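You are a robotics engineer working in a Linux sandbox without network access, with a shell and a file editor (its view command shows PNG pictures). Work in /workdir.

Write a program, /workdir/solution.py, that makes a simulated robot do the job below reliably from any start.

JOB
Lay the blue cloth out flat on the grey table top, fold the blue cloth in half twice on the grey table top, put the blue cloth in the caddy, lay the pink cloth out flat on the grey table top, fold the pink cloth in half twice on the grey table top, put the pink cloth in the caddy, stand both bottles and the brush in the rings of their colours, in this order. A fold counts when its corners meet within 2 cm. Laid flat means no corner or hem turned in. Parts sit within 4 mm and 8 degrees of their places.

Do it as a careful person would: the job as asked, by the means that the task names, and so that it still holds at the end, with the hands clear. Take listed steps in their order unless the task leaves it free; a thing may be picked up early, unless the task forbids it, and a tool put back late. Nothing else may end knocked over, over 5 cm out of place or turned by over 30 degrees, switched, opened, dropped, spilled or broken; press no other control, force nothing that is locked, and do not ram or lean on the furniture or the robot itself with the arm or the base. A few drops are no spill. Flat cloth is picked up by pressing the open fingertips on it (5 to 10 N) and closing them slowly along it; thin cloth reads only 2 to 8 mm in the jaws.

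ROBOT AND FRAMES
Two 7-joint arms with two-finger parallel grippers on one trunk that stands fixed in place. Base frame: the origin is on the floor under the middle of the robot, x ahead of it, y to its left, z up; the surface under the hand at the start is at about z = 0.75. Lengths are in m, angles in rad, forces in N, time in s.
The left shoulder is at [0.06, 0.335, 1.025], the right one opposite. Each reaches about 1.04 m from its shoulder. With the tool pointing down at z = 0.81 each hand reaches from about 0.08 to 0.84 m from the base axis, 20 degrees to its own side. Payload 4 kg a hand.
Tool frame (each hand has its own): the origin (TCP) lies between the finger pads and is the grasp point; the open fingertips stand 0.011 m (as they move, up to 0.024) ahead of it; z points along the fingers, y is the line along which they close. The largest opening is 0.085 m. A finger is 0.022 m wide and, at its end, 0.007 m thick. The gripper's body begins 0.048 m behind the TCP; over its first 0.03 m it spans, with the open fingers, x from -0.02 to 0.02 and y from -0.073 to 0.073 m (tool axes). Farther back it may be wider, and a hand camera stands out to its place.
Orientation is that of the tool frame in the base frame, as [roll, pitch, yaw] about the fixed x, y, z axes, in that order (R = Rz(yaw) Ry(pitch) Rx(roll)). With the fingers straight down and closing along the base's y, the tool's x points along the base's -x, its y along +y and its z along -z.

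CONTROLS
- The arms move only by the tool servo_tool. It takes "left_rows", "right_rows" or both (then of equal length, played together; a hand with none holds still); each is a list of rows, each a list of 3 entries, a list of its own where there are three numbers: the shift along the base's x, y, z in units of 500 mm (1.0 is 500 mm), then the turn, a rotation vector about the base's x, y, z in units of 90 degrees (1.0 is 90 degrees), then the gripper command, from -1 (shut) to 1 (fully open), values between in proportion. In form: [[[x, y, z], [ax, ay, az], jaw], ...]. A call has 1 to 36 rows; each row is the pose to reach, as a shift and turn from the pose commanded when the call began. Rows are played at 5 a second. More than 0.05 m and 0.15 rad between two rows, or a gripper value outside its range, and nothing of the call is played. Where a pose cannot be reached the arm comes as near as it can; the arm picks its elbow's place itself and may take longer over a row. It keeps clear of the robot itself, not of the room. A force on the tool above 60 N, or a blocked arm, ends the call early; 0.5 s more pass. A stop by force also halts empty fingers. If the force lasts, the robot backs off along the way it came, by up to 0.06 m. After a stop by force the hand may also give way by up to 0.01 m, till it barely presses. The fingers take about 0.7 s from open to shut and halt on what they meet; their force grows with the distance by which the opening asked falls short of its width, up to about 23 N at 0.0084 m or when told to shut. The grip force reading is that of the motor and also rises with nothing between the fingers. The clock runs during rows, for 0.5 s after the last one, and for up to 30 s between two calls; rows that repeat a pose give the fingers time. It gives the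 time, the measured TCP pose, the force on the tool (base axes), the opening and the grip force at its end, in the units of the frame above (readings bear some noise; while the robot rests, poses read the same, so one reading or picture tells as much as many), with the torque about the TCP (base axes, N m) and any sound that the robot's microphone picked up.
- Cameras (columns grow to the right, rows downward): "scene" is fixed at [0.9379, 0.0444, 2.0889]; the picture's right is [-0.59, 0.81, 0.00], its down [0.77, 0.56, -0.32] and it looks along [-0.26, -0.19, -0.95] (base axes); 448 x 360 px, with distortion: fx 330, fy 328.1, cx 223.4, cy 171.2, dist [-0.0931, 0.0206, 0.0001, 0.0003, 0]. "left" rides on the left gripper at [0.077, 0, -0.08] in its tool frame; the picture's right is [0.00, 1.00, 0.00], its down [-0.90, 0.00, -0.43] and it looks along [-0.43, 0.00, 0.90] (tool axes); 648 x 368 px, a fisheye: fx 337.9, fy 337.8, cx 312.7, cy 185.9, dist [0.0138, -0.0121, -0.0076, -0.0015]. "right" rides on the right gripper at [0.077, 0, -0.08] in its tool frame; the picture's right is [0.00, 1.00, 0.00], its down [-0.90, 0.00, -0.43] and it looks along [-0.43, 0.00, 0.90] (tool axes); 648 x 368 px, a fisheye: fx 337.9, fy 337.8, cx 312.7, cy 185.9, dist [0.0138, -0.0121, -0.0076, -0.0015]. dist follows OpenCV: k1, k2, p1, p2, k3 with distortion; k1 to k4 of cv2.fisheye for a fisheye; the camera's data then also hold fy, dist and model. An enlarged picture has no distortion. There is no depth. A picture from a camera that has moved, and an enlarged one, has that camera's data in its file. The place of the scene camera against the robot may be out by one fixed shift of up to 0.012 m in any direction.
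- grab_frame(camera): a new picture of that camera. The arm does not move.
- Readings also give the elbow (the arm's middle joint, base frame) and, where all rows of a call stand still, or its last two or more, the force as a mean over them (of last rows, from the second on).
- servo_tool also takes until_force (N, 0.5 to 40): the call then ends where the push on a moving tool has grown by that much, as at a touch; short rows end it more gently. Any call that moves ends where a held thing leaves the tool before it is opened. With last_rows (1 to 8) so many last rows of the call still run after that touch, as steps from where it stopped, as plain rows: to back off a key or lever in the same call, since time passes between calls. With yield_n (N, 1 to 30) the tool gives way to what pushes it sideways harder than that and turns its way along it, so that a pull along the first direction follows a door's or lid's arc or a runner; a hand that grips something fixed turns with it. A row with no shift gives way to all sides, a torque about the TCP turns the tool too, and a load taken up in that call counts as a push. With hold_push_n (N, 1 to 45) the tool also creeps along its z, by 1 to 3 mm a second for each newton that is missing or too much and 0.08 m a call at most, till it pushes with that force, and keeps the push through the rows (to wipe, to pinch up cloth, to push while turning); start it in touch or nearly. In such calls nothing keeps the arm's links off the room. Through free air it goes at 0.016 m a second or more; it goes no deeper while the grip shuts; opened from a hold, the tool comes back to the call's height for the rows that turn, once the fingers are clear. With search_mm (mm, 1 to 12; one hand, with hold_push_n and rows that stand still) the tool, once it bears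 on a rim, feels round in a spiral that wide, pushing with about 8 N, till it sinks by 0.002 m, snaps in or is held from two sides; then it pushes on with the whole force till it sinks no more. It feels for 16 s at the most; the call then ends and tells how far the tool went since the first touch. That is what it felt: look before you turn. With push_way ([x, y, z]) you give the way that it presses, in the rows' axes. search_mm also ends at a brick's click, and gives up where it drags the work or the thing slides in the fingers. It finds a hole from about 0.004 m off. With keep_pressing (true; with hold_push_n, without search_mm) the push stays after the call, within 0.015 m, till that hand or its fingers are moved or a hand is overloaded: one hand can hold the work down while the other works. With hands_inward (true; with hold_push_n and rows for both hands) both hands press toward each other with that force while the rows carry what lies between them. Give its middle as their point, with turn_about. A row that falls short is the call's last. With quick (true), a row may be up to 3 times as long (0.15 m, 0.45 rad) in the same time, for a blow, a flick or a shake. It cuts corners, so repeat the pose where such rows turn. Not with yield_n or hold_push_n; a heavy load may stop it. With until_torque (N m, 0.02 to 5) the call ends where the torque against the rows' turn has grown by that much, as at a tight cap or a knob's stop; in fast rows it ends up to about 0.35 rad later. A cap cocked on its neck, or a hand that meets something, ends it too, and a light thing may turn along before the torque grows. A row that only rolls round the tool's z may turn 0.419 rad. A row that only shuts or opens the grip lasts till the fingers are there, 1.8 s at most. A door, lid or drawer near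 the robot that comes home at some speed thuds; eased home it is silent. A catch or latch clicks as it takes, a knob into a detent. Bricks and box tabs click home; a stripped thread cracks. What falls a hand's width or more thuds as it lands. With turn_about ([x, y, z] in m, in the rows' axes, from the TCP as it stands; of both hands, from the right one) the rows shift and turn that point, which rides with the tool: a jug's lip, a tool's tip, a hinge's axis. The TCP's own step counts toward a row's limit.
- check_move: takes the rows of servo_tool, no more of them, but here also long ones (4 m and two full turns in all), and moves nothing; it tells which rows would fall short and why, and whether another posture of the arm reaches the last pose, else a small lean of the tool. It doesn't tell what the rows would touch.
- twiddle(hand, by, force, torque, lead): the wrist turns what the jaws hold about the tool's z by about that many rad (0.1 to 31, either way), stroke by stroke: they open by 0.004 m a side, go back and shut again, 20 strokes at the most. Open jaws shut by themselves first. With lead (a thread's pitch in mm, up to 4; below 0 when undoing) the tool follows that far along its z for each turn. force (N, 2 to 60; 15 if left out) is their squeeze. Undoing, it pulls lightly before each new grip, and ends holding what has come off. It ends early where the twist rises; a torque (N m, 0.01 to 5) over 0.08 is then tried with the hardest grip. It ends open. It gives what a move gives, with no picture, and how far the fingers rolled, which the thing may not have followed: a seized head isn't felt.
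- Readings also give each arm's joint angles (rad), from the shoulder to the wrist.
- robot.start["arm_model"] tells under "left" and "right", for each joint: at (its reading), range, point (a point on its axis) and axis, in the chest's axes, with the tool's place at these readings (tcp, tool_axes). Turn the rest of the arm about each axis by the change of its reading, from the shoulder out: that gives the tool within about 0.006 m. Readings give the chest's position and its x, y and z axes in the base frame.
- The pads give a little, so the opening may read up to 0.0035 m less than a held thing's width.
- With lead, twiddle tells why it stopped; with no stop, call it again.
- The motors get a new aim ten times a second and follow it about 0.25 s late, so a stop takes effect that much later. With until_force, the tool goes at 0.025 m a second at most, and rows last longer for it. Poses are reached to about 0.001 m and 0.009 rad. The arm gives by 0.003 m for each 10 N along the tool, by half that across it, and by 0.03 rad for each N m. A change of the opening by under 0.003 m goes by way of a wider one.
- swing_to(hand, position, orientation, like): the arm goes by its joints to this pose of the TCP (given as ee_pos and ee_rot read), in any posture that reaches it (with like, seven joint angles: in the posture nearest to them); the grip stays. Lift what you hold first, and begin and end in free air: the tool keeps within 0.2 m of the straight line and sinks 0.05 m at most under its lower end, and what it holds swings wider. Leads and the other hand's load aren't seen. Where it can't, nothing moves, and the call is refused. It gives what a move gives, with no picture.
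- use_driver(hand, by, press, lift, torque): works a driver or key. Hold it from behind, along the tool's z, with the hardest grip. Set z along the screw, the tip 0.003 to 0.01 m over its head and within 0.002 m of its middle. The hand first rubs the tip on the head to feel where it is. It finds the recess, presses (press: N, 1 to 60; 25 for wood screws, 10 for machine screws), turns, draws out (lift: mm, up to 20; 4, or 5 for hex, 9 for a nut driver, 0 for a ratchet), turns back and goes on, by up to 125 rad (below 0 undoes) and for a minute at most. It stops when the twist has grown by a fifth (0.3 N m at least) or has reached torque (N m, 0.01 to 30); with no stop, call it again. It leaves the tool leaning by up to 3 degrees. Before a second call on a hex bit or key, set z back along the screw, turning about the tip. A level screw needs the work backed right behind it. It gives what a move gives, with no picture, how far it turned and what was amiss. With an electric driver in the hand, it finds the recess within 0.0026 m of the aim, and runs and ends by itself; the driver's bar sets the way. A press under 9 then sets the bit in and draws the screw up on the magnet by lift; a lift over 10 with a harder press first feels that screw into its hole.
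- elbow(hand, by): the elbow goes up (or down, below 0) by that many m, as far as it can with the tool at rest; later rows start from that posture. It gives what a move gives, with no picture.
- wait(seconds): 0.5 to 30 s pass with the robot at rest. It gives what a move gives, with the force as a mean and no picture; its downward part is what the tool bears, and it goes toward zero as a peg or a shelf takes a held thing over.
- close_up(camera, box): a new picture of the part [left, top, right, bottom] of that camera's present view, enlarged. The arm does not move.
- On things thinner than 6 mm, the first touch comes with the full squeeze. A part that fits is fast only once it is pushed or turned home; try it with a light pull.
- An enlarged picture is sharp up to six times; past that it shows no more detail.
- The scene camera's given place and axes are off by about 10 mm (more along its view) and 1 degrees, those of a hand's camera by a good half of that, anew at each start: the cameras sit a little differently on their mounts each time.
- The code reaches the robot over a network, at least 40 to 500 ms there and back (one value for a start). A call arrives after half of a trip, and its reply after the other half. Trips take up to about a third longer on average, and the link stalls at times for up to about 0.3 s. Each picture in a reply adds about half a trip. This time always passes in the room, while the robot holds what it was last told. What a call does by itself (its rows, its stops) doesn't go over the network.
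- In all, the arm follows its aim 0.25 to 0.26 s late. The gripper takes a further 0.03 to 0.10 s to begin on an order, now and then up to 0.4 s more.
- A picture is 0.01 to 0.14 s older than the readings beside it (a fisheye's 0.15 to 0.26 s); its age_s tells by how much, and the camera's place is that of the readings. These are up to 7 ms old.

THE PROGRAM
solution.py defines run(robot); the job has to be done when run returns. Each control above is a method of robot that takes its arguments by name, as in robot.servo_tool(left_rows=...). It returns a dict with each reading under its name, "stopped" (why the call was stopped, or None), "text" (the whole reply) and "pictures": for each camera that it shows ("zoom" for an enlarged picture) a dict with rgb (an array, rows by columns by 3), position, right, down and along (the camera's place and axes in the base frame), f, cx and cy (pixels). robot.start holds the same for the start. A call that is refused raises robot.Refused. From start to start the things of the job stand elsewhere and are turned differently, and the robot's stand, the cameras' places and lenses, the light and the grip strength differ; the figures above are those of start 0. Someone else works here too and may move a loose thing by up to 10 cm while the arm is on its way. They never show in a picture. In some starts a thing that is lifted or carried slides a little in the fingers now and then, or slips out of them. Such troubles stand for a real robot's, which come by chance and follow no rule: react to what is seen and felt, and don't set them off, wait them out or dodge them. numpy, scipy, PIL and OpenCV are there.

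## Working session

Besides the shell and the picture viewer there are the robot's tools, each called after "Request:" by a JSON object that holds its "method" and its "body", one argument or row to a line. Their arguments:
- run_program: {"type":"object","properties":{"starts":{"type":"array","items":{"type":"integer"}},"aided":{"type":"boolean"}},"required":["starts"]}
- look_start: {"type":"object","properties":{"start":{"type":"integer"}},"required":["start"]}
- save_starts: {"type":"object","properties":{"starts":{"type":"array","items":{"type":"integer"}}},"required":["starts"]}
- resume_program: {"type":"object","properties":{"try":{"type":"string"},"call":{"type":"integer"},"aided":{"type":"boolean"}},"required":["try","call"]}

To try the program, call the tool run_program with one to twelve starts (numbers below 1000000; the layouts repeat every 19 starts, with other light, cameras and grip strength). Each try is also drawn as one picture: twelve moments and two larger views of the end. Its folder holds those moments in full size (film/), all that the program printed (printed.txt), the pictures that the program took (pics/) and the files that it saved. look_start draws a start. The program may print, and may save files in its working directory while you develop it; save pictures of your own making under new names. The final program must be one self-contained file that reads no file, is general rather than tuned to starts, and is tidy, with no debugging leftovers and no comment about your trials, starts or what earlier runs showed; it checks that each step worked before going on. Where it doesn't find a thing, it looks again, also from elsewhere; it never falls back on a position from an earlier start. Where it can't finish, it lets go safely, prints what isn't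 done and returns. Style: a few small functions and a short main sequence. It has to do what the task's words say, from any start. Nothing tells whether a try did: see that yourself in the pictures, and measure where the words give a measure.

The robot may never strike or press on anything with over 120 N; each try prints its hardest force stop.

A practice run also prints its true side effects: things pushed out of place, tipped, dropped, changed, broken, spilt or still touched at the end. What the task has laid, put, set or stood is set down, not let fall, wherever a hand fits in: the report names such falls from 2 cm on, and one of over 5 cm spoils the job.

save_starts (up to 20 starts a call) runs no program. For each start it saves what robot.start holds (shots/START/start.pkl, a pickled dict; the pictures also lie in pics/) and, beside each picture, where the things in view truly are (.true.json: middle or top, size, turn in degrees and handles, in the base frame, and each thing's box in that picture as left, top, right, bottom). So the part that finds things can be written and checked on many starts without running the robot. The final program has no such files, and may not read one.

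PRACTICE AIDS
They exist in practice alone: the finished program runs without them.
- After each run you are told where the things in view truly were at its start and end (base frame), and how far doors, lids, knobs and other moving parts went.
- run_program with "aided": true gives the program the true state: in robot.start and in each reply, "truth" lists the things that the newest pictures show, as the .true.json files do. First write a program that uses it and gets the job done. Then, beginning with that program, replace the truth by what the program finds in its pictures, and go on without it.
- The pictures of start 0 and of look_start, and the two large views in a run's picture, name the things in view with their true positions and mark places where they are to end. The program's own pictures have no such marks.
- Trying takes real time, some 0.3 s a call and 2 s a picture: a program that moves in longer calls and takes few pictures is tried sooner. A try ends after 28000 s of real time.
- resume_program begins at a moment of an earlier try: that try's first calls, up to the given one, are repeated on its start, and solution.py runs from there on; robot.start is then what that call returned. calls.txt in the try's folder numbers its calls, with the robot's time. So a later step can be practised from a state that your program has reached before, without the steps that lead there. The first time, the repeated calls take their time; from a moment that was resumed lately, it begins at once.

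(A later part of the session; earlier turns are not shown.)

Request:
{"method": "run_program", "body": {
  "starts": [114,115,116,117,119,120,121,122,123,125,129,130]
}}

```text
start 114: the program ran to its end; ended at 1057 s after 512 calls; force stops 0; side effects: none; picture: runs/097_start114/film.png
truly, at the start (base frame, m): blue cloth middle [0.459, 0.261, 0.766], its own corners [[0.471, 0.272, 0.751], [0.48, 0.179, 0.751], [0.438, 0.265, 0.786], [0.472, 0.394, 0.752]], 31% lying open; grey table top top [0.75, -0.1, 0.75], turned 90.0 degrees; caddy top [0.572, -0.365, 0.754], turned -90.0 degrees; pink cloth middle [0.72, 0.175, 0.767], its own corners [[0.639, 0.203, 0.751], [0.68, 0.13, 0.751], [0.837, 0.171, 0.752], [0.807, 0.206, 0.754]], 22% lying open; spray bottle middle [0.379, -0.553, 0.81], turned 123.0 degrees; polish bottle middle [0.619, -0.582, 0.795], turned -88.0 degrees; dusting brush middle [0.44, -0.643, 0.798], turned -67.0 degrees; panel caddy middle [0.572, -0.388, 0.77], turned -90.0 degrees
truly, at the end (base frame, m): blue cloth middle [0.649, -0.355, 0.757], its own corners [[0.584, -0.292, 0.755], [0.585, -0.294, 0.757], [0.581, -0.294, 0.757], [0.585, -0.292, 0.759]], 26% lying open; grey table top top [0.75, -0.1, 0.75], turned 90.0 degrees; caddy top [0.572, -0.366, 0.754], turned -90.0 degrees; pink cloth middle [0.491, -0.355, 0.758], its own corners [[0.428, -0.294, 0.755], [0.428, -0.293, 0.762], [0.422, -0.298, 0.76], [0.434, -0.295, 0.759]], 25% lying open; spray bottle middle [0.712, -0.484, 0.814], turned 123.0 degrees; polish bottle middle [0.647, -0.48, 0.799], turned -87.0 degrees; dusting brush middle [0.589, -0.478, 0.802], turned -67.0 degrees; panel caddy middle [0.572, -0.389, 0.77],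 turned -90.0 degrees

start 115: the program ran to its end; ended at 1399 s after 702 calls; force stops 0; side effects: none; picture: runs/097_start115/film.png
truly, at the start (base frame, m): blue cloth middle [0.435, 0.304, 0.766], its own corners [[0.438, 0.297, 0.751], [0.404, 0.204, 0.751], [0.419, 0.311, 0.787], [0.508, 0.367, 0.751]], 28% lying open; grey table top top [0.7, -0.05, 0.75], turned 90.0 degrees; caddy top [0.522, -0.315, 0.754], turned -90.0 degrees; pink cloth middle [0.669, 0.222, 0.769], its own corners [[0.591, 0.275, 0.751], [0.611, 0.179, 0.751], [0.791, 0.217, 0.751], [0.75, 0.266, 0.763]], 22% lying open; spray bottle middle [0.401, -0.499, 0.81], turned -179.0 degrees; polish bottle middle [0.642, -0.571, 0.795], turned -23.0 degrees; dusting brush middle [0.482, -0.511, 0.798], turned -154.0 degrees; panel caddy middle [0.522, -0.338, 0.77], turned -90.0 degrees
truly, at the end (base frame, m): blue cloth middle [0.602, -0.306, 0.757], its own corners [[0.538, -0.244, 0.756], [0.536, -0.245, 0.759], [0.543, -0.242, 0.761], [0.543, -0.242, 0.755]], 27% lying open; grey table top top [0.7, -0.05, 0.75], turned 90.0 degrees; caddy top [0.522, -0.316, 0.754], turned -90.0 degrees; pink cloth middle [0.441, -0.305, 0.757], its own corners [[0.374, -0.244, 0.761], [0.376, -0.244, 0.76], [0.379, -0.244, 0.755], [0.379, -0.243, 0.764]], 25% lying open; spray bottle middle [0.662, -0.435, 0.814], turned -178.0 degrees; polish bottle middle [0.599, -0.431, 0.799], turned -22.0 degrees; dusting brush middle [0.541, -0.428, 0.802], turned -153.0 degrees; panel caddy middle [0.522, -0.34, 0.77], turned -90.0 degrees

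start 116: the program ran to its end; ended at 1993 s after 959 calls; force stops 0; side effects: none; picture: runs/097_start116/film.png
truly, at the start (base frame, m): blue cloth middle [0.361, 0.48, 0.768], its own corners [[0.378, 0.494, 0.751], [0.392, 0.423, 0.761], [0.373, 0.483, 0.801], [0.404, 0.559, 0.751]], 27% lying open; grey table top top [0.65, 0.1, 0.75], turned 90.0 degrees; caddy top [0.472, -0.165, 0.754], turned -90.0 degrees; pink cloth middle [0.599, 0.326, 0.767], its own corners [[0.555, 0.405, 0.751], [0.559, 0.308, 0.751], [0.698, 0.228, 0.751], [0.672, 0.368, 0.757]], 28% lying open; spray bottle middle [0.287, -0.34, 0.81], turned -95.0 degrees; polish bottle middle [0.52, -0.365, 0.795], turned 34.0 degrees; dusting brush middle [0.481, -0.429, 0.798], turned 127.0 degrees; panel caddy middle [0.472, -0.188, 0.77], turned -90.0 degrees
truly, at the end (base frame, m): blue cloth middle [0.548, -0.144, 0.757], its own corners [[0.486, -0.081, 0.755], [0.482, -0.083, 0.76], [0.481, -0.083, 0.761], [0.488, -0.081, 0.761]], 27% lying open; grey table top top [0.65, 0.1, 0.75], turned 90.0 degrees; caddy top [0.476, -0.153, 0.754], turned -90.0 degrees; pink cloth middle [0.394, -0.145, 0.758], its own corners [[0.331, -0.084, 0.757], [0.328, -0.081, 0.758], [0.33, -0.081, 0.76], [0.336, -0.082, 0.756]], 26% lying open; spray bottle middle [0.614, -0.272, 0.814], turned -7.0 degrees; polish bottle middle [0.551, -0.268, 0.799], turned 114.0 degrees; dusting brush middle [0.384, 0.085, 0.798], turned 115.0 degrees; panel caddy middle [0.476, -0.176, 0.77], turned -90.0 degrees
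Stopped: the brush is not in its ring. Not done: brush.

start 117: the program ran to its end; ended at 1026 s after 478 calls; force stops 0; side effects: none; picture: runs/097_start117/film.png
truly, at the start (base frame, m): blue cloth middle [0.482, 0.331, 0.771], its own corners [[0.494, 0.346, 0.751], [0.488, 0.262, 0.751], [0.444, 0.346, 0.797], [0.564, 0.426, 0.751]], 27% lying open; grey table top top [0.75, 0.05, 0.75], turned 90.0 degrees; caddy top [0.572, -0.215, 0.754], turned -90.0 degrees; pink cloth middle [0.713, 0.381, 0.763], its own corners [[0.659, 0.441, 0.751], [0.67, 0.365, 0.751], [0.8, 0.276, 0.751], [0.736, 0.299, 0.771]], 24% lying open; spray bottle middle [0.405, -0.441, 0.81], turned -8.0 degrees; polish bottle middle [0.62, -0.502, 0.795], turned 30.0 degrees; dusting brush middle [0.481, -0.425, 0.798], turned 63.0 degrees; panel caddy middle [0.572, -0.238, 0.77], turned -90.0 degrees
truly, at the end (base frame, m): blue cloth middle [0.652, -0.208, 0.757], its own corners [[0.59, -0.143, 0.758], [0.592, -0.143, 0.755], [0.591, -0.145, 0.755], [0.588, -0.143, 0.756]], 27% lying open; grey table top top [0.75, 0.05, 0.75], turned 90.0 degrees; caddy top [0.57, -0.216, 0.754], turned -91.0 degrees; pink cloth middle [0.489, -0.204, 0.758], its own corners [[0.422, -0.139, 0.758], [0.428, -0.143, 0.759], [0.428, -0.141, 0.755], [0.422, -0.151, 0.757]], 26% lying open; spray bottle middle [0.708, -0.336, 0.814], turned -8.0 degrees; polish bottle middle [0.644, -0.331, 0.799], turned 29.0 degrees; dusting brush middle [0.585, -0.328, 0.802], turned 62.0 degrees; panel caddy middle [0.569, -0.239, 0.77], turned -91.0 degrees

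start 119: the program ran to its end; ended at 1005 s after 490 calls; force stops 0; side effects: none; picture: runs/097_start119/film.png
truly, at the start (base frame, m): blue cloth middle [0.425, 0.339, 0.772], its own corners [[0.422, 0.344, 0.751], [0.38, 0.24, 0.751], [0.364, 0.307, 0.775], [0.488, 0.397, 0.751]], 26% lying open; grey table top top [0.7, 0.05, 0.75], turned 90.0 degrees; caddy top [0.522, -0.215, 0.754], turned -90.0 degrees; pink cloth middle [0.648, 0.31, 0.765], its own corners [[0.597, 0.371, 0.751], [0.613, 0.289, 0.751], [0.729, 0.199, 0.751], [0.736, 0.334, 0.757]], 29% lying open; spray bottle middle [0.369, -0.431, 0.81], turned 168.0 degrees; polish bottle middle [0.559, -0.424, 0.795], turned 92.0 degrees; dusting brush middle [0.443, -0.436, 0.798], turned -8.0 degrees; panel caddy middle [0.522, -0.238, 0.77], turned -90.0 degrees
truly, at the end (base frame, m): blue cloth middle [0.597, -0.2, 0.757], its own corners [[0.53, -0.141, 0.759], [0.533, -0.138, 0.755], [0.538, -0.135, 0.76], [0.533, -0.137, 0.76]], 25% lying open; grey table top top [0.7, 0.05, 0.75], turned 90.0 degrees; caddy top [0.517, -0.211, 0.754], turned -90.0 degrees; pink cloth middle [0.437, -0.201, 0.757], its own corners [[0.372, -0.14, 0.755], [0.375, -0.137, 0.761], [0.369, -0.139, 0.756], [0.372, -0.141, 0.756]], 27% lying open; spray bottle middle [0.658, -0.329, 0.814], turned 153.0 degrees; polish bottle middle [0.594, -0.325, 0.799], turned 95.0 degrees; dusting brush middle [0.535, -0.324, 0.802], turned -8.0 degrees; panel caddy middle [0.517, -0.234, 0.77], turned -90.0 degrees

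start 120: the program ran to its end; ended at 1070 s after 466 calls; force stops 0; side effects: none; picture: runs/097_start120/film.png
truly, at the start (base frame, m): blue cloth middle [0.502, 0.325, 0.768], its own corners [[0.487, 0.328, 0.75], [0.522, 0.232, 0.751], [0.475, 0.324, 0.786], [0.547, 0.396, 0.751]], 26% lying open; grey table top top [0.8, 0.0, 0.75], turned 90.0 degrees; caddy top [0.622, -0.265, 0.754], turned -90.0 degrees; pink cloth middle [0.726, 0.273, 0.767], its own corners [[0.648, 0.304, 0.751], [0.676, 0.23, 0.751], [0.846, 0.251, 0.751], [0.802, 0.329, 0.754]], 27% lying open; spray bottle middle [0.45, -0.465, 0.81], turned -89.0 degrees; polish bottle middle [0.63, -0.496, 0.795], turned 54.0 degrees; dusting brush middle [0.521, -0.492, 0.798], turned -50.0 degrees; panel caddy middle [0.622, -0.288, 0.77], turned -90.0 degrees
truly, at the end (base frame, m): blue cloth middle [0.701, -0.259, 0.758], its own corners [[0.636, -0.195, 0.755], [0.638, -0.208, 0.755], [0.646, -0.191, 0.765], [0.636, -0.192, 0.758]], 26% lying open; grey table top top [0.8, 0.0, 0.75], turned 90.0 degrees; caddy top [0.622, -0.265, 0.754], turned -90.0 degrees; pink cloth middle [0.542, -0.253, 0.757], its own corners [[0.475, -0.191, 0.756], [0.48, -0.191, 0.756], [0.479, -0.19, 0.755], [0.482, -0.188, 0.759]], 25% lying open; spray bottle middle [0.761, -0.382, 0.814], turned -85.0 degrees; polish bottle middle [0.698, -0.378, 0.799], turned 54.0 degrees; dusting brush middle [0.64, -0.375, 0.802], turned -49.0 degrees; panel caddy middle [0.622, -0.288, 0.77], turned -90.0 degrees

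start 121: the program ran to its end; ended at 2523 s after 1180 calls; force stops 0; side effects: none; picture: runs/097_start121/film.png
truly, at the start (base frame, m): blue cloth middle [0.349, 0.467, 0.768], its own corners [[0.352, 0.482, 0.751], [0.349, 0.39, 0.751], [0.322, 0.464, 0.79], [0.407, 0.59, 0.751]], 30% lying open; grey table top top [0.65, 0.1, 0.75], turned 90.0 degrees; caddy top [0.472, -0.165, 0.754], turned -90.0 degrees; pink cloth middle [0.603, 0.379, 0.769], its own corners [[0.514, 0.423, 0.751], [0.571, 0.344, 0.751], [0.729, 0.384, 0.751], [0.641, 0.408, 0.769]], 20% lying open; spray bottle middle [0.37, -0.355, 0.81], turned -87.0 degrees; polish bottle middle [0.556, -0.435, 0.795], turned -174.0 degrees; dusting brush middle [0.598, -0.361, 0.798], turned 16.0 degrees; panel caddy middle [0.472, -0.188, 0.77], turned -90.0 degrees
truly, at the end (base frame, m): blue cloth middle [0.549, -0.158, 0.757], its own corners [[0.487, -0.096, 0.755], [0.489, -0.101, 0.759], [0.483, -0.094, 0.757], [0.489, -0.098, 0.756]], 27% lying open; grey table top top [0.65, 0.1, 0.75], turned 90.0 degrees; caddy top [0.471, -0.167, 0.754], turned -91.0 degrees; pink cloth middle [0.393, -0.153, 0.758], its own corners [[0.333, -0.091, 0.761], [0.328, -0.09, 0.762], [0.339, -0.087, 0.765], [0.336, -0.09, 0.755]], 25% lying open; spray bottle middle [0.61, -0.288, 0.814], turned -136.0 degrees; polish bottle middle [0.544, -0.284, 0.799], turned 178.0 degrees; dusting brush middle [0.487, -0.278, 0.802], turned -54.0 degrees; panel caddy middle [0.471, -0.19, 0.77], turned -91.0 degrees

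start 122: the program ran to its end; ended at 1850 s after 859 calls; force stops 0; side effects: none; picture: runs/097_start122/film.png
truly, at the start (base frame, m): blue cloth middle [0.363, 0.306, 0.767], its own corners [[0.393, 0.299, 0.751], [0.368, 0.232, 0.751], [0.343, 0.324, 0.782], [0.433, 0.421, 0.751]], 29% lying open; grey table top top [0.7, 0.0, 0.75], turned 90.0 degrees; caddy top [0.522, -0.265, 0.754], turned -90.0 degrees; pink cloth middle [0.664, 0.291, 0.766], its own corners [[0.612, 0.369, 0.751], [0.613, 0.274, 0.751], [0.762, 0.219, 0.751], [0.749, 0.304, 0.755]], 25% lying open; spray bottle middle [0.482, -0.472, 0.81], turned -4.0 degrees; polish bottle middle [0.414, -0.526, 0.795], turned -159.0 degrees; dusting brush middle [0.355, -0.466, 0.798], turned -165.0 degrees; panel caddy middle [0.522, -0.288, 0.77], turned -90.0 degrees
truly, at the end (base frame, m): blue cloth middle [0.598, -0.256, 0.757], its own corners [[0.532, -0.194, 0.757], [0.532, -0.195, 0.756], [0.532, -0.196, 0.755], [0.539, -0.194, 0.763]], 25% lying open; grey table top top [0.7, 0.0, 0.75], turned 90.0 degrees; caddy top [0.522, -0.267, 0.754], turned -90.0 degrees; pink cloth middle [0.441, -0.258, 0.757], its own corners [[0.377, -0.197, 0.756], [0.374, -0.197, 0.76], [0.381, -0.194, 0.763], [0.382, -0.192, 0.756]], 26% lying open; spray bottle middle [0.662, -0.386, 0.814], turned -4.0 degrees; polish bottle middle [0.599, -0.382, 0.799], turned 121.0 degrees; dusting brush middle [0.54, -0.38, 0.802], turned -174.0 degrees; panel caddy middle [0.522, -0.291, 0.77], turned -90.0 degrees

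start 123: the program ran to its end; ended at 1937 s after 887 calls; force stops 0; side effects: none; picture: runs/097_start123/film.png
truly, at the start (base frame, m): blue cloth middle [0.477, 0.29, 0.768], its own corners [[0.486, 0.304, 0.751], [0.509, 0.229, 0.756], [0.486, 0.31, 0.782], [0.515, 0.418, 0.751]], 31% lying open; grey table top top [0.75, -0.05, 0.75], turned 90.0 degrees; caddy top [0.572, -0.315, 0.754], turned -90.0 degrees; pink cloth middle [0.727, 0.277, 0.767], its own corners [[0.65, 0.295, 0.751], [0.702, 0.241, 0.751], [0.854, 0.24, 0.751], [0.782, 0.353, 0.754]], 30% lying open; spray bottle middle [0.512, -0.562, 0.81], turned 56.0 degrees; polish bottle middle [0.412, -0.576, 0.795], turned -147.0 degrees; dusting brush middle [0.664, -0.53, 0.798], turned -167.0 degrees; panel caddy middle [0.572, -0.338, 0.77], turned -90.0 degrees
truly, at the end (base frame, m): blue cloth middle [0.65, -0.302, 0.757], its own corners [[0.589, -0.236, 0.759], [0.588, -0.239, 0.755], [0.587, -0.24, 0.757], [0.585, -0.238, 0.758]], 27% lying open; grey table top top [0.75, -0.05, 0.75], turned 90.0 degrees; caddy top [0.572, -0.315, 0.754], turned -90.0 degrees; pink cloth middle [0.494, -0.002, 0.767], its own corners [[0.483, 0.008, 0.751], [0.424, -0.126, 0.757], [0.507, -0.011, 0.751], [0.496, 0.159, 0.751]], 35% lying open; spray bottle middle [0.512, -0.562, 0.81], turned 56.0 degrees; polish bottle middle [0.412, -0.576, 0.795], turned -147.0 degrees; dusting brush middle [0.664, -0.53, 0.798], turned -167.0 degrees; panel caddy middle [0.572, -0.338, 0.77], turned -90.0 degrees
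Stopped: the pink cloth does not lie flat. Not done: pink cloth, polish bottle, spray bottle, brush.

start 125: the program ran to its end; ended at 1010 s after 483 calls; force stops 0; side effects: none; picture: runs/097_start125/film.png
truly, at the start (base frame, m): blue cloth middle [0.436, 0.144, 0.766], its own corners [[0.45, 0.117, 0.751], [0.409, 0.06, 0.751], [0.415, 0.149, 0.78], [0.508, 0.252, 0.751]], 31% lying open; grey table top top [0.7, -0.1, 0.75], turned 90.0 degrees; caddy top [0.522, -0.365, 0.754], turned -90.0 degrees; pink cloth middle [0.685, 0.169, 0.765], its own corners [[0.606, 0.187, 0.751], [0.673, 0.145, 0.751], [0.807, 0.158, 0.751], [0.749, 0.232, 0.756]], 26% lying open; spray bottle middle [0.375, -0.606, 0.81], turned 175.0 degrees; polish bottle middle [0.55, -0.559, 0.795], turned 77.0 degrees; dusting brush middle [0.482, -0.604, 0.798], turned -145.0 degrees; panel caddy middle [0.522, -0.388, 0.77], turned -90.0 degrees
truly, at the end (base frame, m): blue cloth middle [0.595, -0.347, 0.757], its own corners [[0.534, -0.284, 0.762], [0.533, -0.285, 0.758], [0.531, -0.286, 0.758], [0.529, -0.286, 0.759]], 26% lying open; grey table top top [0.7, -0.1, 0.75], turned 90.0 degrees; caddy top [0.519, -0.36, 0.754], turned -90.0 degrees; pink cloth middle [0.438, -0.35, 0.757], its own corners [[0.374, -0.288, 0.755], [0.372, -0.291, 0.758], [0.371, -0.289, 0.759], [0.377, -0.286, 0.76]], 27% lying open; spray bottle middle [0.66, -0.479, 0.814], turned 179.0 degrees; polish bottle middle [0.594, -0.474, 0.799], turned 176.0 degrees; dusting brush middle [0.535, -0.472, 0.802], turned -145.0 degrees; panel caddy middle [0.519, -0.383, 0.77], turned -90.0 degrees

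start 129: the program ran to its end; ended at 1691 s after 685 calls; force stops 0; side effects: none; picture: runs/097_start129/film.png
truly, at the start (base frame, m): blue cloth middle [0.473, 0.431, 0.766], its own corners [[0.477, 0.447, 0.751], [0.496, 0.372, 0.75], [0.45, 0.409, 0.789], [0.533, 0.511, 0.751]], 30% lying open; grey table top top [0.75, 0.05, 0.75], turned 90.0 degrees; caddy top [0.572, -0.215, 0.754], turned -90.0 degrees; pink cloth middle [0.691, 0.318, 0.768], its own corners [[0.622, 0.387, 0.751], [0.639, 0.299, 0.751], [0.805, 0.264, 0.751], [0.788, 0.32, 0.754]], 22% lying open; spray bottle middle [0.649, -0.476, 0.81], turned 154.0 degrees; polish bottle middle [0.476, -0.478, 0.795], turned -168.0 degrees; dusting brush middle [0.59, -0.4, 0.798], turned -4.0 degrees; panel caddy middle [0.572, -0.238, 0.77], turned -90.0 degrees
truly, at the end (base frame, m): blue cloth middle [0.65, -0.198, 0.758], its own corners [[0.583, -0.135, 0.756], [0.586, -0.14, 0.756], [0.585, -0.139, 0.755], [0.587, -0.134, 0.761]], 26% lying open; grey table top top [0.75, 0.05, 0.75], turned 90.0 degrees; caddy top [0.567, -0.209, 0.754], turned -90.0 degrees; pink cloth middle [0.488, -0.199, 0.757], its own corners [[0.423, -0.137, 0.761], [0.43, -0.136, 0.761], [0.424, -0.138, 0.755], [0.423, -0.138, 0.756]], 27% lying open; spray bottle middle [0.707, -0.324, 0.814], turned -167.0 degrees; polish bottle middle [0.643, -0.322, 0.799], turned -52.0 degrees; dusting brush middle [0.586, -0.322, 0.802], turned -4.0 degrees; panel caddy middle [0.568, -0.232, 0.77], turned -90.0 degrees

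start 130: the program ran to its end; ended at 891 s after 455 calls; force stops 0; side effects: none; picture: runs/097_start130/film.png
truly, at the start (base frame, m): blue cloth middle [0.509, 0.434, 0.771], its own corners [[0.515, 0.445, 0.751], [0.514, 0.364, 0.754], [0.488, 0.458, 0.79], [0.587, 0.515, 0.751]], 27% lying open; grey table top top [0.8, 0.1, 0.75], turned 90.0 degrees; caddy top [0.622, -0.165, 0.754], turned -90.0 degrees; pink cloth middle [0.743, 0.467, 0.765], its own corners [[0.669, 0.495, 0.751], [0.732, 0.445, 0.751], [0.868, 0.434, 0.751], [0.806, 0.519, 0.753]], 26% lying open; spray bottle middle [0.497, -0.366, 0.81], turned -149.0 degrees; polish bottle middle [0.756, -0.383, 0.795], turned 154.0 degrees; dusting brush middle [0.595, -0.387, 0.798], turned 62.0 degrees
truly, at the end (base frame, m): blue cloth middle [0.7, -0.155, 0.757], its own corners [[0.637, -0.095, 0.755], [0.636, -0.091, 0.756], [0.639, -0.089, 0.76], [0.641, -0.089, 0.755]], 25% lying open; grey table top top [0.8, 0.1, 0.75], turned 90.0 degrees; caddy top [0.622, -0.166, 0.754], turned -90.0 degrees; pink cloth middle [0.544, -0.155, 0.758], its own corners [[0.483, -0.092, 0.755], [0.486, -0.09, 0.755], [0.484, -0.089, 0.76], [0.48, -0.091, 0.756]], 26% lying open; spray bottle middle [0.761, -0.282, 0.814], turned -149.0 degrees; polish bottle middle [0.698, -0.279, 0.799], turned 154.0 degrees; dusting brush middle [0.64, -0.279, 0.802], turned 62.0 degrees; panel caddy middle [0.622, -0.19, 0.77], turned -90.0 degrees
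```

```bash
cd /workdir && cp solution.py dev/old/solution_097.py && sed -n 420,900p solution.py
```

```text
def shading(pic, box, i):
    """How much darker than its surroundings the cloth is, from a corner of its box inward in steps of half a mm."""
    grid = box[i] + np.indices((130, 130)).T @ unit(box[[i - 1, i - 3]] - box[i]) / 2000
    pixels = pixels_of(pic, np.insert(grid, 2, TABLE + 0.003, axis=2)).astype(np.float32)
    light = np.log(cv2.remap(pic["rgb"], pixels, None, cv2.INTER_LINEAR).sum(axis=2) + 10.0)
    return cv2.GaussianBlur(light, (0, 0), 3.7) - cv2.GaussianBlur(light, (0, 0), 1.2)


def darkest_line(shade, length, angles):
    lines = [cv2.ellipse(np.zeros((41, 41)), (20, 20), (length // 2, 0), angle, 0, 360, 1) for angle in angles]
    return max(cv2.filter2D(shade, -1, line / line.sum(), borderType=cv2.BORDER_CONSTANT).max() for line in lines)


def parting(pic, outline, i):
    """How far the layers part at a corner of a folded cloth, 1 being too far: by a notch, a hem set back or an ear."""
    box = fit_box(outline)
    shade = shading(pic, box, i)
    signs = (norm(outline - box[i]).min() / 0.007, darkest_line(shade[29:, 29:], 40, range(0, 180, 6)) / 0.038,
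             darkest_line(shade[6:70, 6:70], 28, range(115, 156, 5)) / 0.11)
    return max(signs)


# ---------------------------------------------------------------- handling cloth

ROOM = 0.16  # from the middle of the cloth's place to where the fingers would come too near the caddy
PINCH = 0.05  # opening with which a pinch begins
SHUTTING = np.array([1, 1, *np.linspace(1, 0, 8), 0])


def holders(rig):
    """The hands that are shut on cloth."""
    return [hand for hand in HANDS if rig.pose[hand][6] == 0 and rig.width(hand) > 0.0008]


def leaning(xy, yaw, back, lean, opening=0.0):
    """Fingertips on the table at xy, the wrist leaning toward `back`."""
    return make_pose(xy, 0.011 * abs(np.sin(np.radians(lean))), yaw, -lean * back, opening)


def grip_pose(hand, xy, back, leans):
    """A pinch at xy that closes across `back`, with the first of the leans that the arm reaches."""
    yaw = handy(hand, xy, bearing(back))
    poses = [leaning(xy, yaw, heading(nearest(yaw, bearing(back), 180)), lean, PINCH) for lean in leans]
    return next((pose for pose in poses if in_reach(hand, pose)), None)


def pinch_spot(outline, tip, way):
    """Where to pinch near a tip, closing across `way`, so that the inner finger stands on cloth."""
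    offsets = np.arange(-0.07, 0.071, STEP)
    for inset in (0.018, 0.024, 0.03, 0.036, 0.042):
        on = [s for s in offsets if depth_in(outline, tip + inset * way + s * across(way)) > 0]
        if len(on) * STEP > 0.038:
            break
    if not on:
        return tip + 0.02 * unit(middle(outline) - tip)
    offset = on[0] + 0.009 if abs(on[0]) < abs(on[-1]) else on[-1] - 0.009
    return tip + inset * way + offset * across(way)


def pair_poses(rig, outline, pair):
    """Pinches at a pair of tips, the wrists leaning apart, or None if the hands cannot."""
    way = unit(pair[0] - pair[1])
    spots = [pinch_spot(outline, tip, -SIDE[hand] * way) for hand, tip in zip(HANDS, pair)]
    gap = norm(spots[0] - spots[1])
    leans = [*np.arange(np.interp(gap, (0.09, 0.16), (12, 4)), 32, 4), *([0, -6, -12] if gap > 0.19 else [])]
    poses = {hand: grip_pose(hand, xy, SIDE[hand] * way, leans) for hand, xy in zip(HANDS, spots)}
    feasible = way[1] > 0.55 and spots[1][1] > rig.between - ROOM and all(pose is not None for pose in poses.values())
    return poses if feasible else None


def drawn_back(opening):
    """How far open fingertips stand behind shut ones."""
    return 0.013 * (max(0, opening - 0.015) / 0.07) ** 2


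def gather(rig, paths, shift=(0, 0)):
    """Presses the open fingertips down and shuts them along these poses; gives the hands that then hold cloth."""
    paths = {h: [changed(pose, rise=0.002 - drawn_back(pose[6])) for pose in path] for h, path in paths.items()}
    rig.move({h: path[:1] for h, path in paths.items()}, speed=0.05)
    rig.move({h: [changed(pose, rise=rig.pose[h][2] - path[0][2]) for pose in path] for h, path in paths.items()},
             hold_push_n=9)
    rig.move({h: [changed(rig.pose[h], shift, 0.02)] for h in paths}, speed=0.1)
    return holders(rig)


def approach(rig, poses):
    """Brings hands just above these poses, by way of their rest if they must; tells whether they got there."""
    goals = {hand: changed(pose, rise=0.03) for hand, pose in poses.items()}
    return travel(rig, goals) or (travel(rig, {}) and travel(rig, goals))


def pinch(rig, poses):
    if not approach(rig, poses):
        return []
    return gather(rig, {h: [changed(pose, opening=gap) for gap in PINCH * SHUTTING] for h, pose in poses.items()})


def withdraw(rig, hand):
    """Takes an empty hand away from the other one, which stays."""
    away = unit((rig.pose[hand] - rig.pose[OTHER[hand]])[:2])
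    rig.move({hand: [reaching(hand, changed(rig.pose[hand], 0.06 * away, 0.06, opening=PINCH)),
                     changed(rest_pose(rig, hand), (0, 0.08 * SIDE[hand]))]}, **BRISK)


def let_go(rig, hands, way, opening=0.035, stroke=0.045, sink=0.0):
    """Opens away from the cloth and strokes the held hem out along `way` with the inner finger."""
    stations = ((0, 0), (0, 0), (stroke, -sink), (stroke, -sink), (stroke, 0.03))
    rig.move({h: [changed(rig.pose[h], (opening / 2 + shift) * way, rise, opening=opening) for shift, rise in stations]
              for h in hands}, speed=0.07)


def trail(rig, hand, start, end):
    """Lets the cloth hang from one hand, then draws it out on the table from start to end."""
    way, yaw = unit(end - start), handy(hand, end, bearing(end - start) + 90)
    up = changed(rig.pose[hand], 0.25 * (start - rig.pose[hand][:2]), 0.22)
    top = make_pose(start, 0.37, yaw, 25 * outward(hand, start))
    if rig.move({hand: [reaching(hand, up), reaching(hand, top)]}, spin=12, quick=True):
        rig.move({hand: [reaching(hand, make_pose(end - 0.03 * way, 0.036, yaw)),
                         reaching(hand, make_pose(end, 0.009, yaw))]}, speed=0.18)
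    let_go(rig, [hand], way)


def lay_down(rig, place):
    """Draws the cloth out at its place if a hand still holds it."""
    for hand in holders(rig)[:1]:
        withdraw(rig, OTHER[hand])
        trail(rig, hand, place + [0, 0.03 - 0.14 * SIDE[hand]], place + [0, 0.03 + 0.12 * SIDE[hand]])


def spread(rig, place, front):
    """Lifts the cloth with both hands, pulls it taut and draws it onto the table over the front edge."""
    top, far = (place[0] - 0.06, CLOTH + 0.03, 0), place[0] + CLOTH / 2

    def pose(hand, gap, lean, x, height, tip):
        y = place[1] + max(0, gap - 0.22) / 2 + SIDE[hand] * gap / 2
        return make_pose((x, y), height, 270 * SIDE[hand], (tip, -lean * SIDE[hand]))

    def path(hand, gap, stations):
        leans = [lean for lean in range(8, 26, 2) if in_reach(hand, pose(hand, gap, lean, far + 0.04, 0.04, 0))]
        return [reaching(hand, pose(hand, gap, min(leans, default=26), *station)) for station in stations]

    def move(gap, *stations, **options):
        return rig.move({hand: path(hand, gap, stations) for hand in HANDS}, **options)

    def apart():
        return norm(rig.pose["left"][:2] - rig.pose["right"][:2])
    if move(apart(), (top[0], 0.22, 0), top):
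        if apart() < 0.16:
            rig.wait(0.5)
        move(1.36 * CLOTH, top, speed=0.025, until_force=3)
    if len(holders(rig)) == 2 and move(apart() - 0.006, (front - 0.05, 0.27, -15), (front - 0.05, 0.18, -20),
                                       (far - 0.07, 0.026, 0), (far - 0.025, 0.006, 0), speed=0.15):
        let_go(rig, HANDS, X[:2])


def best_single(rig, colour, outline, hand, dice):
    """A pinch for one hand across the likeliest corner that is within its reach and clear of the other cloth."""
    def clear(xy):
        return xy[1] > rig.between - ROOM and (other is None or depth_in(other, xy) < -PINCH)

    centre, (other, _) = middle(outline), cloth_outline(rig.last_picture, OTHER[colour])
    ranked = sorted(tips(outline), key=lambda tip: -tip[1] - 3 * norm(outline[tip[0]] - centre) - dice())
    spots = [(outline[i] + 0.03 * into, into) for i, _, into in ranked if clear(outline[i])]
    for xy, way in [*spots, (centre, outward(hand, centre))]:
        pose = grip_pose(hand, xy, -way if way @ outward(hand, xy) > 0 else way, range(0, 25, 4))
        if pose is not None:
            return {hand: pose}
    return None


def likely_pairs(outline, last, dice):
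    """Pairs of tips, left one first, ranked as neighbouring corners other than those held last."""
    choices, found = [], sorted(tips(outline), key=lambda tip: -outline[tip[0], 1])
    for (i, first, _), (j, second, _) in itertools.combinations(found, 2):
        gap, abreast = norm(outline[i] - outline[j]), unit(outline[i] - outline[j])[1]
        if gap > 0.14:
            straight = gap / (STEP * min((j - i) % len(outline), (i - j) % len(outline)))
            again = sum(norm(last - outline[k]).min() < 0.06 for k in (i, j)) if len(last) else 0
            choices.append((first + second + 2 * straight + 1 / (1 + ((gap - 0.25) / 0.05) ** 2)
                            + 0.25 * abreast - (0, 0.2, 1.5)[again] + dice(), outline[[i, j]]))
    return [pair for _, pair in sorted(choices, key=lambda choice: -choice[0])]


def pick_cloth(rig, colour):
    """Pinches the cloth where it lies, the elbow kept up and away from the wall; gives the hand that holds it."""
    random = np.random.default_rng(0)
    xy = locate_cloth(rig, colour)
    hand = "left" if xy[1] > rig.between - ROOM else "right"
    for attempt in range(6):
        rig.raise_elbow(hand)
        outline = see_cloth(rig, colour, xy, hand)
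        xy = middle(outline)
        poses = best_single(rig, colour, outline, hand, lambda: random.normal(0, 0.2 * attempt))
        rig.raise_elbow(hand)
        if poses and pinch(rig, poses):
            return hand
    raise Unfinished(f"the {colour} cloth could not be picked up")


# ---------------------------------------------------------------- taking and laying an edge

JUT = 0.009  # how far an edge juts over the table's front when it is taken
FLAP = 0.021  # an edge swept in over this width stands up between the fingers without doubling over
INSET = 0.016  # from a corner to the middle of the fingers
HOVER = 0.02  # height at which the fingers let an edge go
SCOOP = {"left": 20, "right": 28}  # greatest tilt with which a hand reaches under an edge


def feel_front(rig):
    """Where the table's front edge is, by touching it from the robot's side."""
    for y in (-0.06, 0.02):
        start = make_pose((0.22, y), -0.012, 0)
        if approach(rig, {"right": start}):
            rig.move({"right": [start, changed(start, (0.3, 0))]}, until_force=4)
            rig.move({"right": [rig.pose["right"]] * 10}, hold_push_n=7, push_way=X.tolist())
            edge, push = rig.measured("right")[0][0] + FINGER / 2, -rig.reply["right_wrist_force"][0]
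            rig.move({"right": [changed(rig.pose["right"], (-0.01, 0), rise) for rise in (0, 0.04)]})
            if push > 3:
                return edge
    raise Unfinished("the table's edge is not to be felt")


def ahead(corners):
    """The way across the edge between these corners, away from the robot."""
    return across(unit(corners[1] - corners[0]))


def spanning(goals, corners):
    """The two goals, drawn together or apart till the corners span them."""
    return goals.mean(axis=0) + (goals - goals.mean(axis=0)) * norm(corners[0] - corners[1]) / norm(goals[0] - goals[1])


def edge_grips(corners):
    """For each hand a pose on the edge between the corners, a little in from its own one."""
    way, gap = unit(corners[0] - corners[1]), norm(corners[0] - corners[1])
    lean = np.interp(gap, (0.13, 0.2), (10, 2))
    return {h: leaning(corner - INSET * SIDE[h] * way, nearest(bearing(way), 270 * SIDE[h], 180), SIDE[h] * way, lean)
            for h, corner in zip(HANDS, corners)}


def sweep(hand, clamp, way, depth, front):
    """Poses in which the inner finger stays on the cloth while the outer one turns its edge up.

    The hand rocks on the inner finger: the outer one begins below the table top, lifts the hem and passes above."""
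    def pose(span, tilt, lean):
        opening = span * heading(tilt)[0]
        shift, sink = opening / 2 * heading(tilt)
        rise, tip = FINGER / 2 * heading(lean)[1] - sink, tilt * way + [0, lean * SIDE[hand]]
        return changed(clamp, -shift * way, rise, tip, opening)

    def roomy(tilt, lean):
        start = pose(depth + 0.014, tilt, lean)
        return stretch(hand, start) > FOLDED_ARM and behind(start, HAND_LENGTH)[0] > 0.163

    postures = [(tilt, 0) for tilt in range(SCOOP[hand], 10, -1)] + [(10, lean) for lean in range(40)]
    scoop, lean = next((posture for posture in postures if roomy(*posture)), (10, 0))
    ledge = np.clip(clamp[0] - front, 0.012, depth)
    stages = (depth + 0.014, ledge + 0.011, ledge + 0.002, ledge - 0.001, 0), (scoop, scoop, 9, -12, 0)
    return [pose(*(np.interp(row, (1, 6, 12, 16, 18), values) for values in stages), lean) for row in range(20)]


def approach_edge(rig, poses):
    """Brings hands just above poses near the robot, the right elbow kept from swinging back."""
    travel(rig, {h: changed(pose, (0.05, 0), 0.1) for h, pose in poses.items()}, height=0.08)
    if rig.reply["right_elbow"][0] < SHOULDER["right"][0]:
        rig.raise_elbow("right")
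    return approach(rig, poses)


def take_edge(rig, grips, way, front, flap=FLAP):
    """Sweeps a flap of an edge into the fingers, or a little more where it must; tells whether they hold it."""
    for depth in (flap, flap + 0.004, flap + 0.01):
        paths = {h: sweep(h, changed(grip, depth * way), way, depth, front) for h, grip in grips.items()}
        if depth == flap and not approach_edge(rig, {h: path[0] for h, path in paths.items()}):
            break
        held = gather(rig, paths, 0.012 * way)
        grips = {h: grip for h, grip in grips.items() if h not in held}
        if not grips:
            return True
    return False


def lay_poses(goals, fall):
    """Where the hands must hold an edge that falls that far ahead of them, for its corners to land on the goals."""
    return {h: changed(grip, -fall * ahead(goals), HOVER) for h, grip in edge_grips(goals).items()}


def carry_edge(rig, paths):
    """Takes both hands along these poses; tells whether they kept the edge."""
    arrived = rig.move({h: [reaching(h, pose) for pose in path] for h, path in paths.items()}, speed=0.12)
    return arrived and len(holders(rig)) == 2


def lay(rig, paths, way):
    """Carries the held edge along these poses and lets it fall along `way`; tells whether both hands kept it."""
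    kept = carry_edge(rig, paths)
    if kept:
        let_go(rig, HANDS, way, opening=0.05, stroke=0.025, sink=0.008)
    return kept


# ---------------------------------------------------------------- flattening

EAR = 0.0055  # a corner that is blunter than this is turned in


def best_hem(outline, dice):
    """The turn that brings the likeliest whole hem toward the robot, or None unless the cloth lies nearly open."""
    box = fit_box(outline)
    sides, gaps, _ = box_faults(outline, box)
    hems = []
    for i, bother in enumerate((0.012, 0.016, 0.012, 0)):
        ends = [i, (i + 1) % 4]
        bow = max(abs(depth_in(outline, xy)) for xy in np.linspace(*box[ends], 11)[2:-2])
        if abs(sides[i] - CLOTH) < 0.016 and gaps[ends].max() < 0.024 and bow < 0.006:
            flaws = gaps[ends].sum() + abs(sides[i] - CLOTH) + bother + 0.03 * dice()
            hems.append((flaws, 90 - bearing(box[i] - box[ends[1]])))
    return nearest(min(hems)[1], 0) if hems and area(outline) > 0.75 * CLOTH ** 2 else None


def stroke_corner(rig, box, i, length, height):
    """Strokes a corner of the cloth outward and presses it down."""
    hand, way = HANDS[int(i < 2)], unit(unit(box[i] - box[i - 1]) + unit(box[i] - box[i - 3]))
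    start, end = (reaching(hand, make_pose(box[i] - along * way, height, handy(hand, box[i], bearing(way) + 90)))
                  for along in (length, 0.003))
    if end[1] > rig.between - ROOM - 0.012 and approach(rig, {hand: start}):
        rig.move({hand: [start, end]}, speed=0.05)
        rig.move({hand: [rig.pose[hand]] * 15}, hold_push_n=6)


def stroke_corners(rig, outline):
    """Strokes open the corners of an open cloth that are turned in; tells whether there were any."""
    box = fit_box(outline)
    sides, gaps, _ = box_faults(outline, box)
    lies_open = np.abs(sides - CLOTH).max() < 0.025
    turned = np.flatnonzero(lies_open & (gaps < 0.035) & ((gaps > 0.01) | (ears(outline) > EAR)))
    for i in turned:
        stroke_corner(rig, box, i, 0.025 + 2 * gaps[i], 0.003)
    return len(turned) > 0


def twirl(rig, colour, xy, goal, turn):
    """Presses the open fingertips on the cloth at xy, turns it and slides it to the goal; gives its outline then."""
    yaw = min(-80, bearing(outward("right", goal)) - 200 + abs(turn) / 2) - abs(turn) / 2
    drag(rig, {"right": [reaching("right", make_pose(spot, 0.003 - drawn_back(OPEN), yaw + angle / 2, opening=OPEN))
                         for spot, angle in ((xy, -turn), ((xy + goal) / 2, turn), (goal, turn))]})
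    return see_cloth(rig, colour, goal)


def drag(rig, paths):
    """Presses lightly on the cloth at the first poses and draws it along the others."""
    starts = {h: path[0] for h, path in paths.items()}
    if approach(rig, starts) and rig.move({h: [start] for h, start in starts.items()}, speed=0.05):
        rig.move(paths, speed=0.05, hold_push_n=4)
        rig.move({h: [changed(rig.pose[h], rise=0.03)] for h in paths}, speed=0.1)


def ears(outline):
    """The bluntness of each corner."""
    box = fit_box(outline)
    return np.array([bluntness(outline, way) for way in unit(box - box.mean(axis=0))])


def is_flat(outline, ear):
    """Whether the outline is the whole square, with no hem or corner turned in."""
    sides, gaps, stray = box_faults(outline, fit_box(outline))
    return np.abs(sides - CLOTH).max() < 0.011 and max(*gaps, stray) < 0.01 and ears(outline).max() < ear


def slide(rig, box, side, goal):
    """Presses the open fingertips on the cloth, turns that side toward the robot and slides its middle to the goal."""
    turn, inward = nearest(90 - bearing(box[side[0]] - box[side[1]]), 0), 0.065 * ahead(box[NEAR])
    pivot = box[NEAR].mean(axis=0) + inward

    def turned(pose, angle):
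        xy, tip = pivot + rotated(pose[:2] - pivot, angle), rotated(pose[4:6], angle)
        return np.r_[xy, pose[2], pose[3] + angle, tip, pose[6]]

    starts = {h: changed(grip, inward, 0.003 - drawn_back(0.075), opening=0.075)
              for h, grip in edge_grips(box[NEAR]).items()}
    starts["right"][3] += 180 * (turn < -45)
    shift = goal - turned(make_pose(box[side].mean(axis=0), 0, 0), turn)[:2]
    early, shares = min(0, shift[0] + 0.02) * X[:2], np.linspace(0, 1, 2 + int(abs(turn) / 5))
    paths = {h: [changed(turned(starts[h], share * turn), share * early) for share in shares] for h in HANDS}
    drag(rig, {h: [*path, changed(path[-1], shift - early)] for h, path in paths.items()})


def bring_to_edge(rig, colour, box, side, goal):
    """Slides the cloth till that side juts over the table's edge at the goal; gives its box then, or None.

    A jutting side droops and looks shorter than it is, so its place is reckoned from the far side."""
    width, depths = norm(box[side[0]] - box[side[1]]), norm(box[side] - box[np.subtract(side[::-1], 2)])
    for _ in range(3):
        slide(rig, box, side, goal)
        box, side = fit_box(see_cloth(rig, colour, goal + [depths.mean() / 2, 0])), NEAR
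        hidden = depths - norm(box[NEAR] - box[FAR])
        if abs(norm(box[3] - box[0]) - width) > 0.015 or hidden.mean() > 0.02:
            break
        box[NEAR] -= np.clip(hidden.mean(), 0, 0.01) * ahead(box[NEAR])
        if np.abs(box[NEAR] - goal)[:, 0].max() < 0.0055:
            return box
    return None


def square_up(rig, colour, outline, place, front):
    """Lifts the cloth by its near hem and draws it onto the table over the front edge; tells whether that was done."""
    stations = ((front + 0.1, 0.15, 0), (front + 0.12, 0.27, 0), (front - 0.05, 0.26, -20), (front - 0.05, 0.16, -20),
                (front + 0.1, 0.04, 0))
    missing = np.interp(box_faults(outline, fit_box(outline))[1][NEAR], (0.007, 0.025), (0, 0.025))
    box = bring_to_edge(rig, colour, fit_box(outline), NEAR, np.array([front - JUT, max(0, place[1] - 0.035)]))
    if box is None:
        return False
    corners = box[NEAR] + np.outer(missing * [-1, 1], Y[:2])
    ends = lay_poses(spanning(place + CLOTH / 2 * np.array([(1, 1), (1, -1)]), corners), FLAP)
    paths = {h: [*(changed(end, (x - end[0], 0), height - HOVER, (tip, 0)) for x, height, tip in stations), end]
             for h, end in ends.items()}
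    return take_edge(rig, edge_grips(corners), ahead(corners), front) and lay(rig, paths, X[:2])


def shake_out(rig, colour, outline, place, front, last, dice):
    """Spreads the cloth by its likeliest corners, first turning them abreast; gives the places where it let them go."""
    pairs = likely_pairs(outline, last, dice)
    if pairs and not pair_poses(rig, outline, pairs[0]):
        turn = nearest(90 - bearing(pairs[0][0] - pairs[0][1]), 0, 180)
        expected = place + [0.02, 0] + [rotated(tip - middle(outline), turn) for tip in pairs[0]]
        outline = twirl(rig, colour, middle(outline), place + [0.02, 0], turn)
        pairs = sorted(likely_pairs(outline, [], dice), key=lambda pair: norm(pair - expected).sum())
    feasible = filter(None, (pair_poses(rig, outline, pair) for pair in pairs))
    poses = next(feasible, None) or best_single(rig, colour, outline, "left", dice)
    if poses and len(pinch(rig, poses)) == 2:
        spread(rig, place, front)
        if not holders(rig):
            return np.array([rig.pose[h][:2] - [0.075, 0] for h in HANDS])
    return []


def flatten(rig, colour, place, front):
    """Spreads the cloth by ever better corners, and at last by a hem, till it lies flat; gives its outline."""
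    def dice():
        return random.normal(0, min(0.3, 0.04 * attempt))

    random, last, hems, squared, near_misses = np.random.default_rng(int(rig.reply["time"])), [], 0, False, 0
    for attempt in range(25):
        outline = see_cloth(rig, colour, place)
        if stroke_corners(rig, outline):
            outline = see_cloth(rig, colour, place)
        if squared and is_flat(outline, EAR + 0.0007 * near_misses):
            return outline
        turn, near_misses = best_hem(outline, dice) if hems < 4 else None, near_misses + squared
        if turn is None:
            last, hems, squared = shake_out(rig, colour, outline, place, front, last, dice), 0, False
        else:
            if abs(turn) > 25:
                outline = twirl(rig, colour, middle(outline), place + [0.02, 0], turn)
            last, hems, squared = [], hems + 1, square_up(rig, colour, outline, place, front)
        lay_down(rig, place)
    raise Unfinished(f"the {colour} cloth does not lie flat")


# ---------------------------------------------------------------- folding and stowing

# The share of the way, and the rise, of a folding hand.
ARC = ((0.16, 0.05), (0.5, 0.075), (0.8, 0.052), (0.97, 0.028), (1, 0.016))


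def side_below(rig, hand, colour, corner, way):
    """Both ends of the cloth's side below a folding hand: the far corner, expected at `corner`, and the fold."""
    def end(expected, outward):
        near = points[norm(points - expected) < 0.026]
        out = near @ (outward + SIDE[hand] * across(way))
        return near[out > out.max() - 0.001].mean(axis=0) if len(near) else expected

    pic = rig.picture(hand)
    mask = cv2.medianBlur(colour_mask(pic, colour), 3)
    rim = np.argwhere(cv2.morphologyEx(mask, cv2.MORPH_GRADIENT, np.ones((2, 2))))
    points = on_plane(pic, rim[:, ::-1], 0.003) if len(rim) else rim
    corner = end(corner, way)
    return corner, end(corner - (CLOTH / 2 + 0.005) * way, -way)
```

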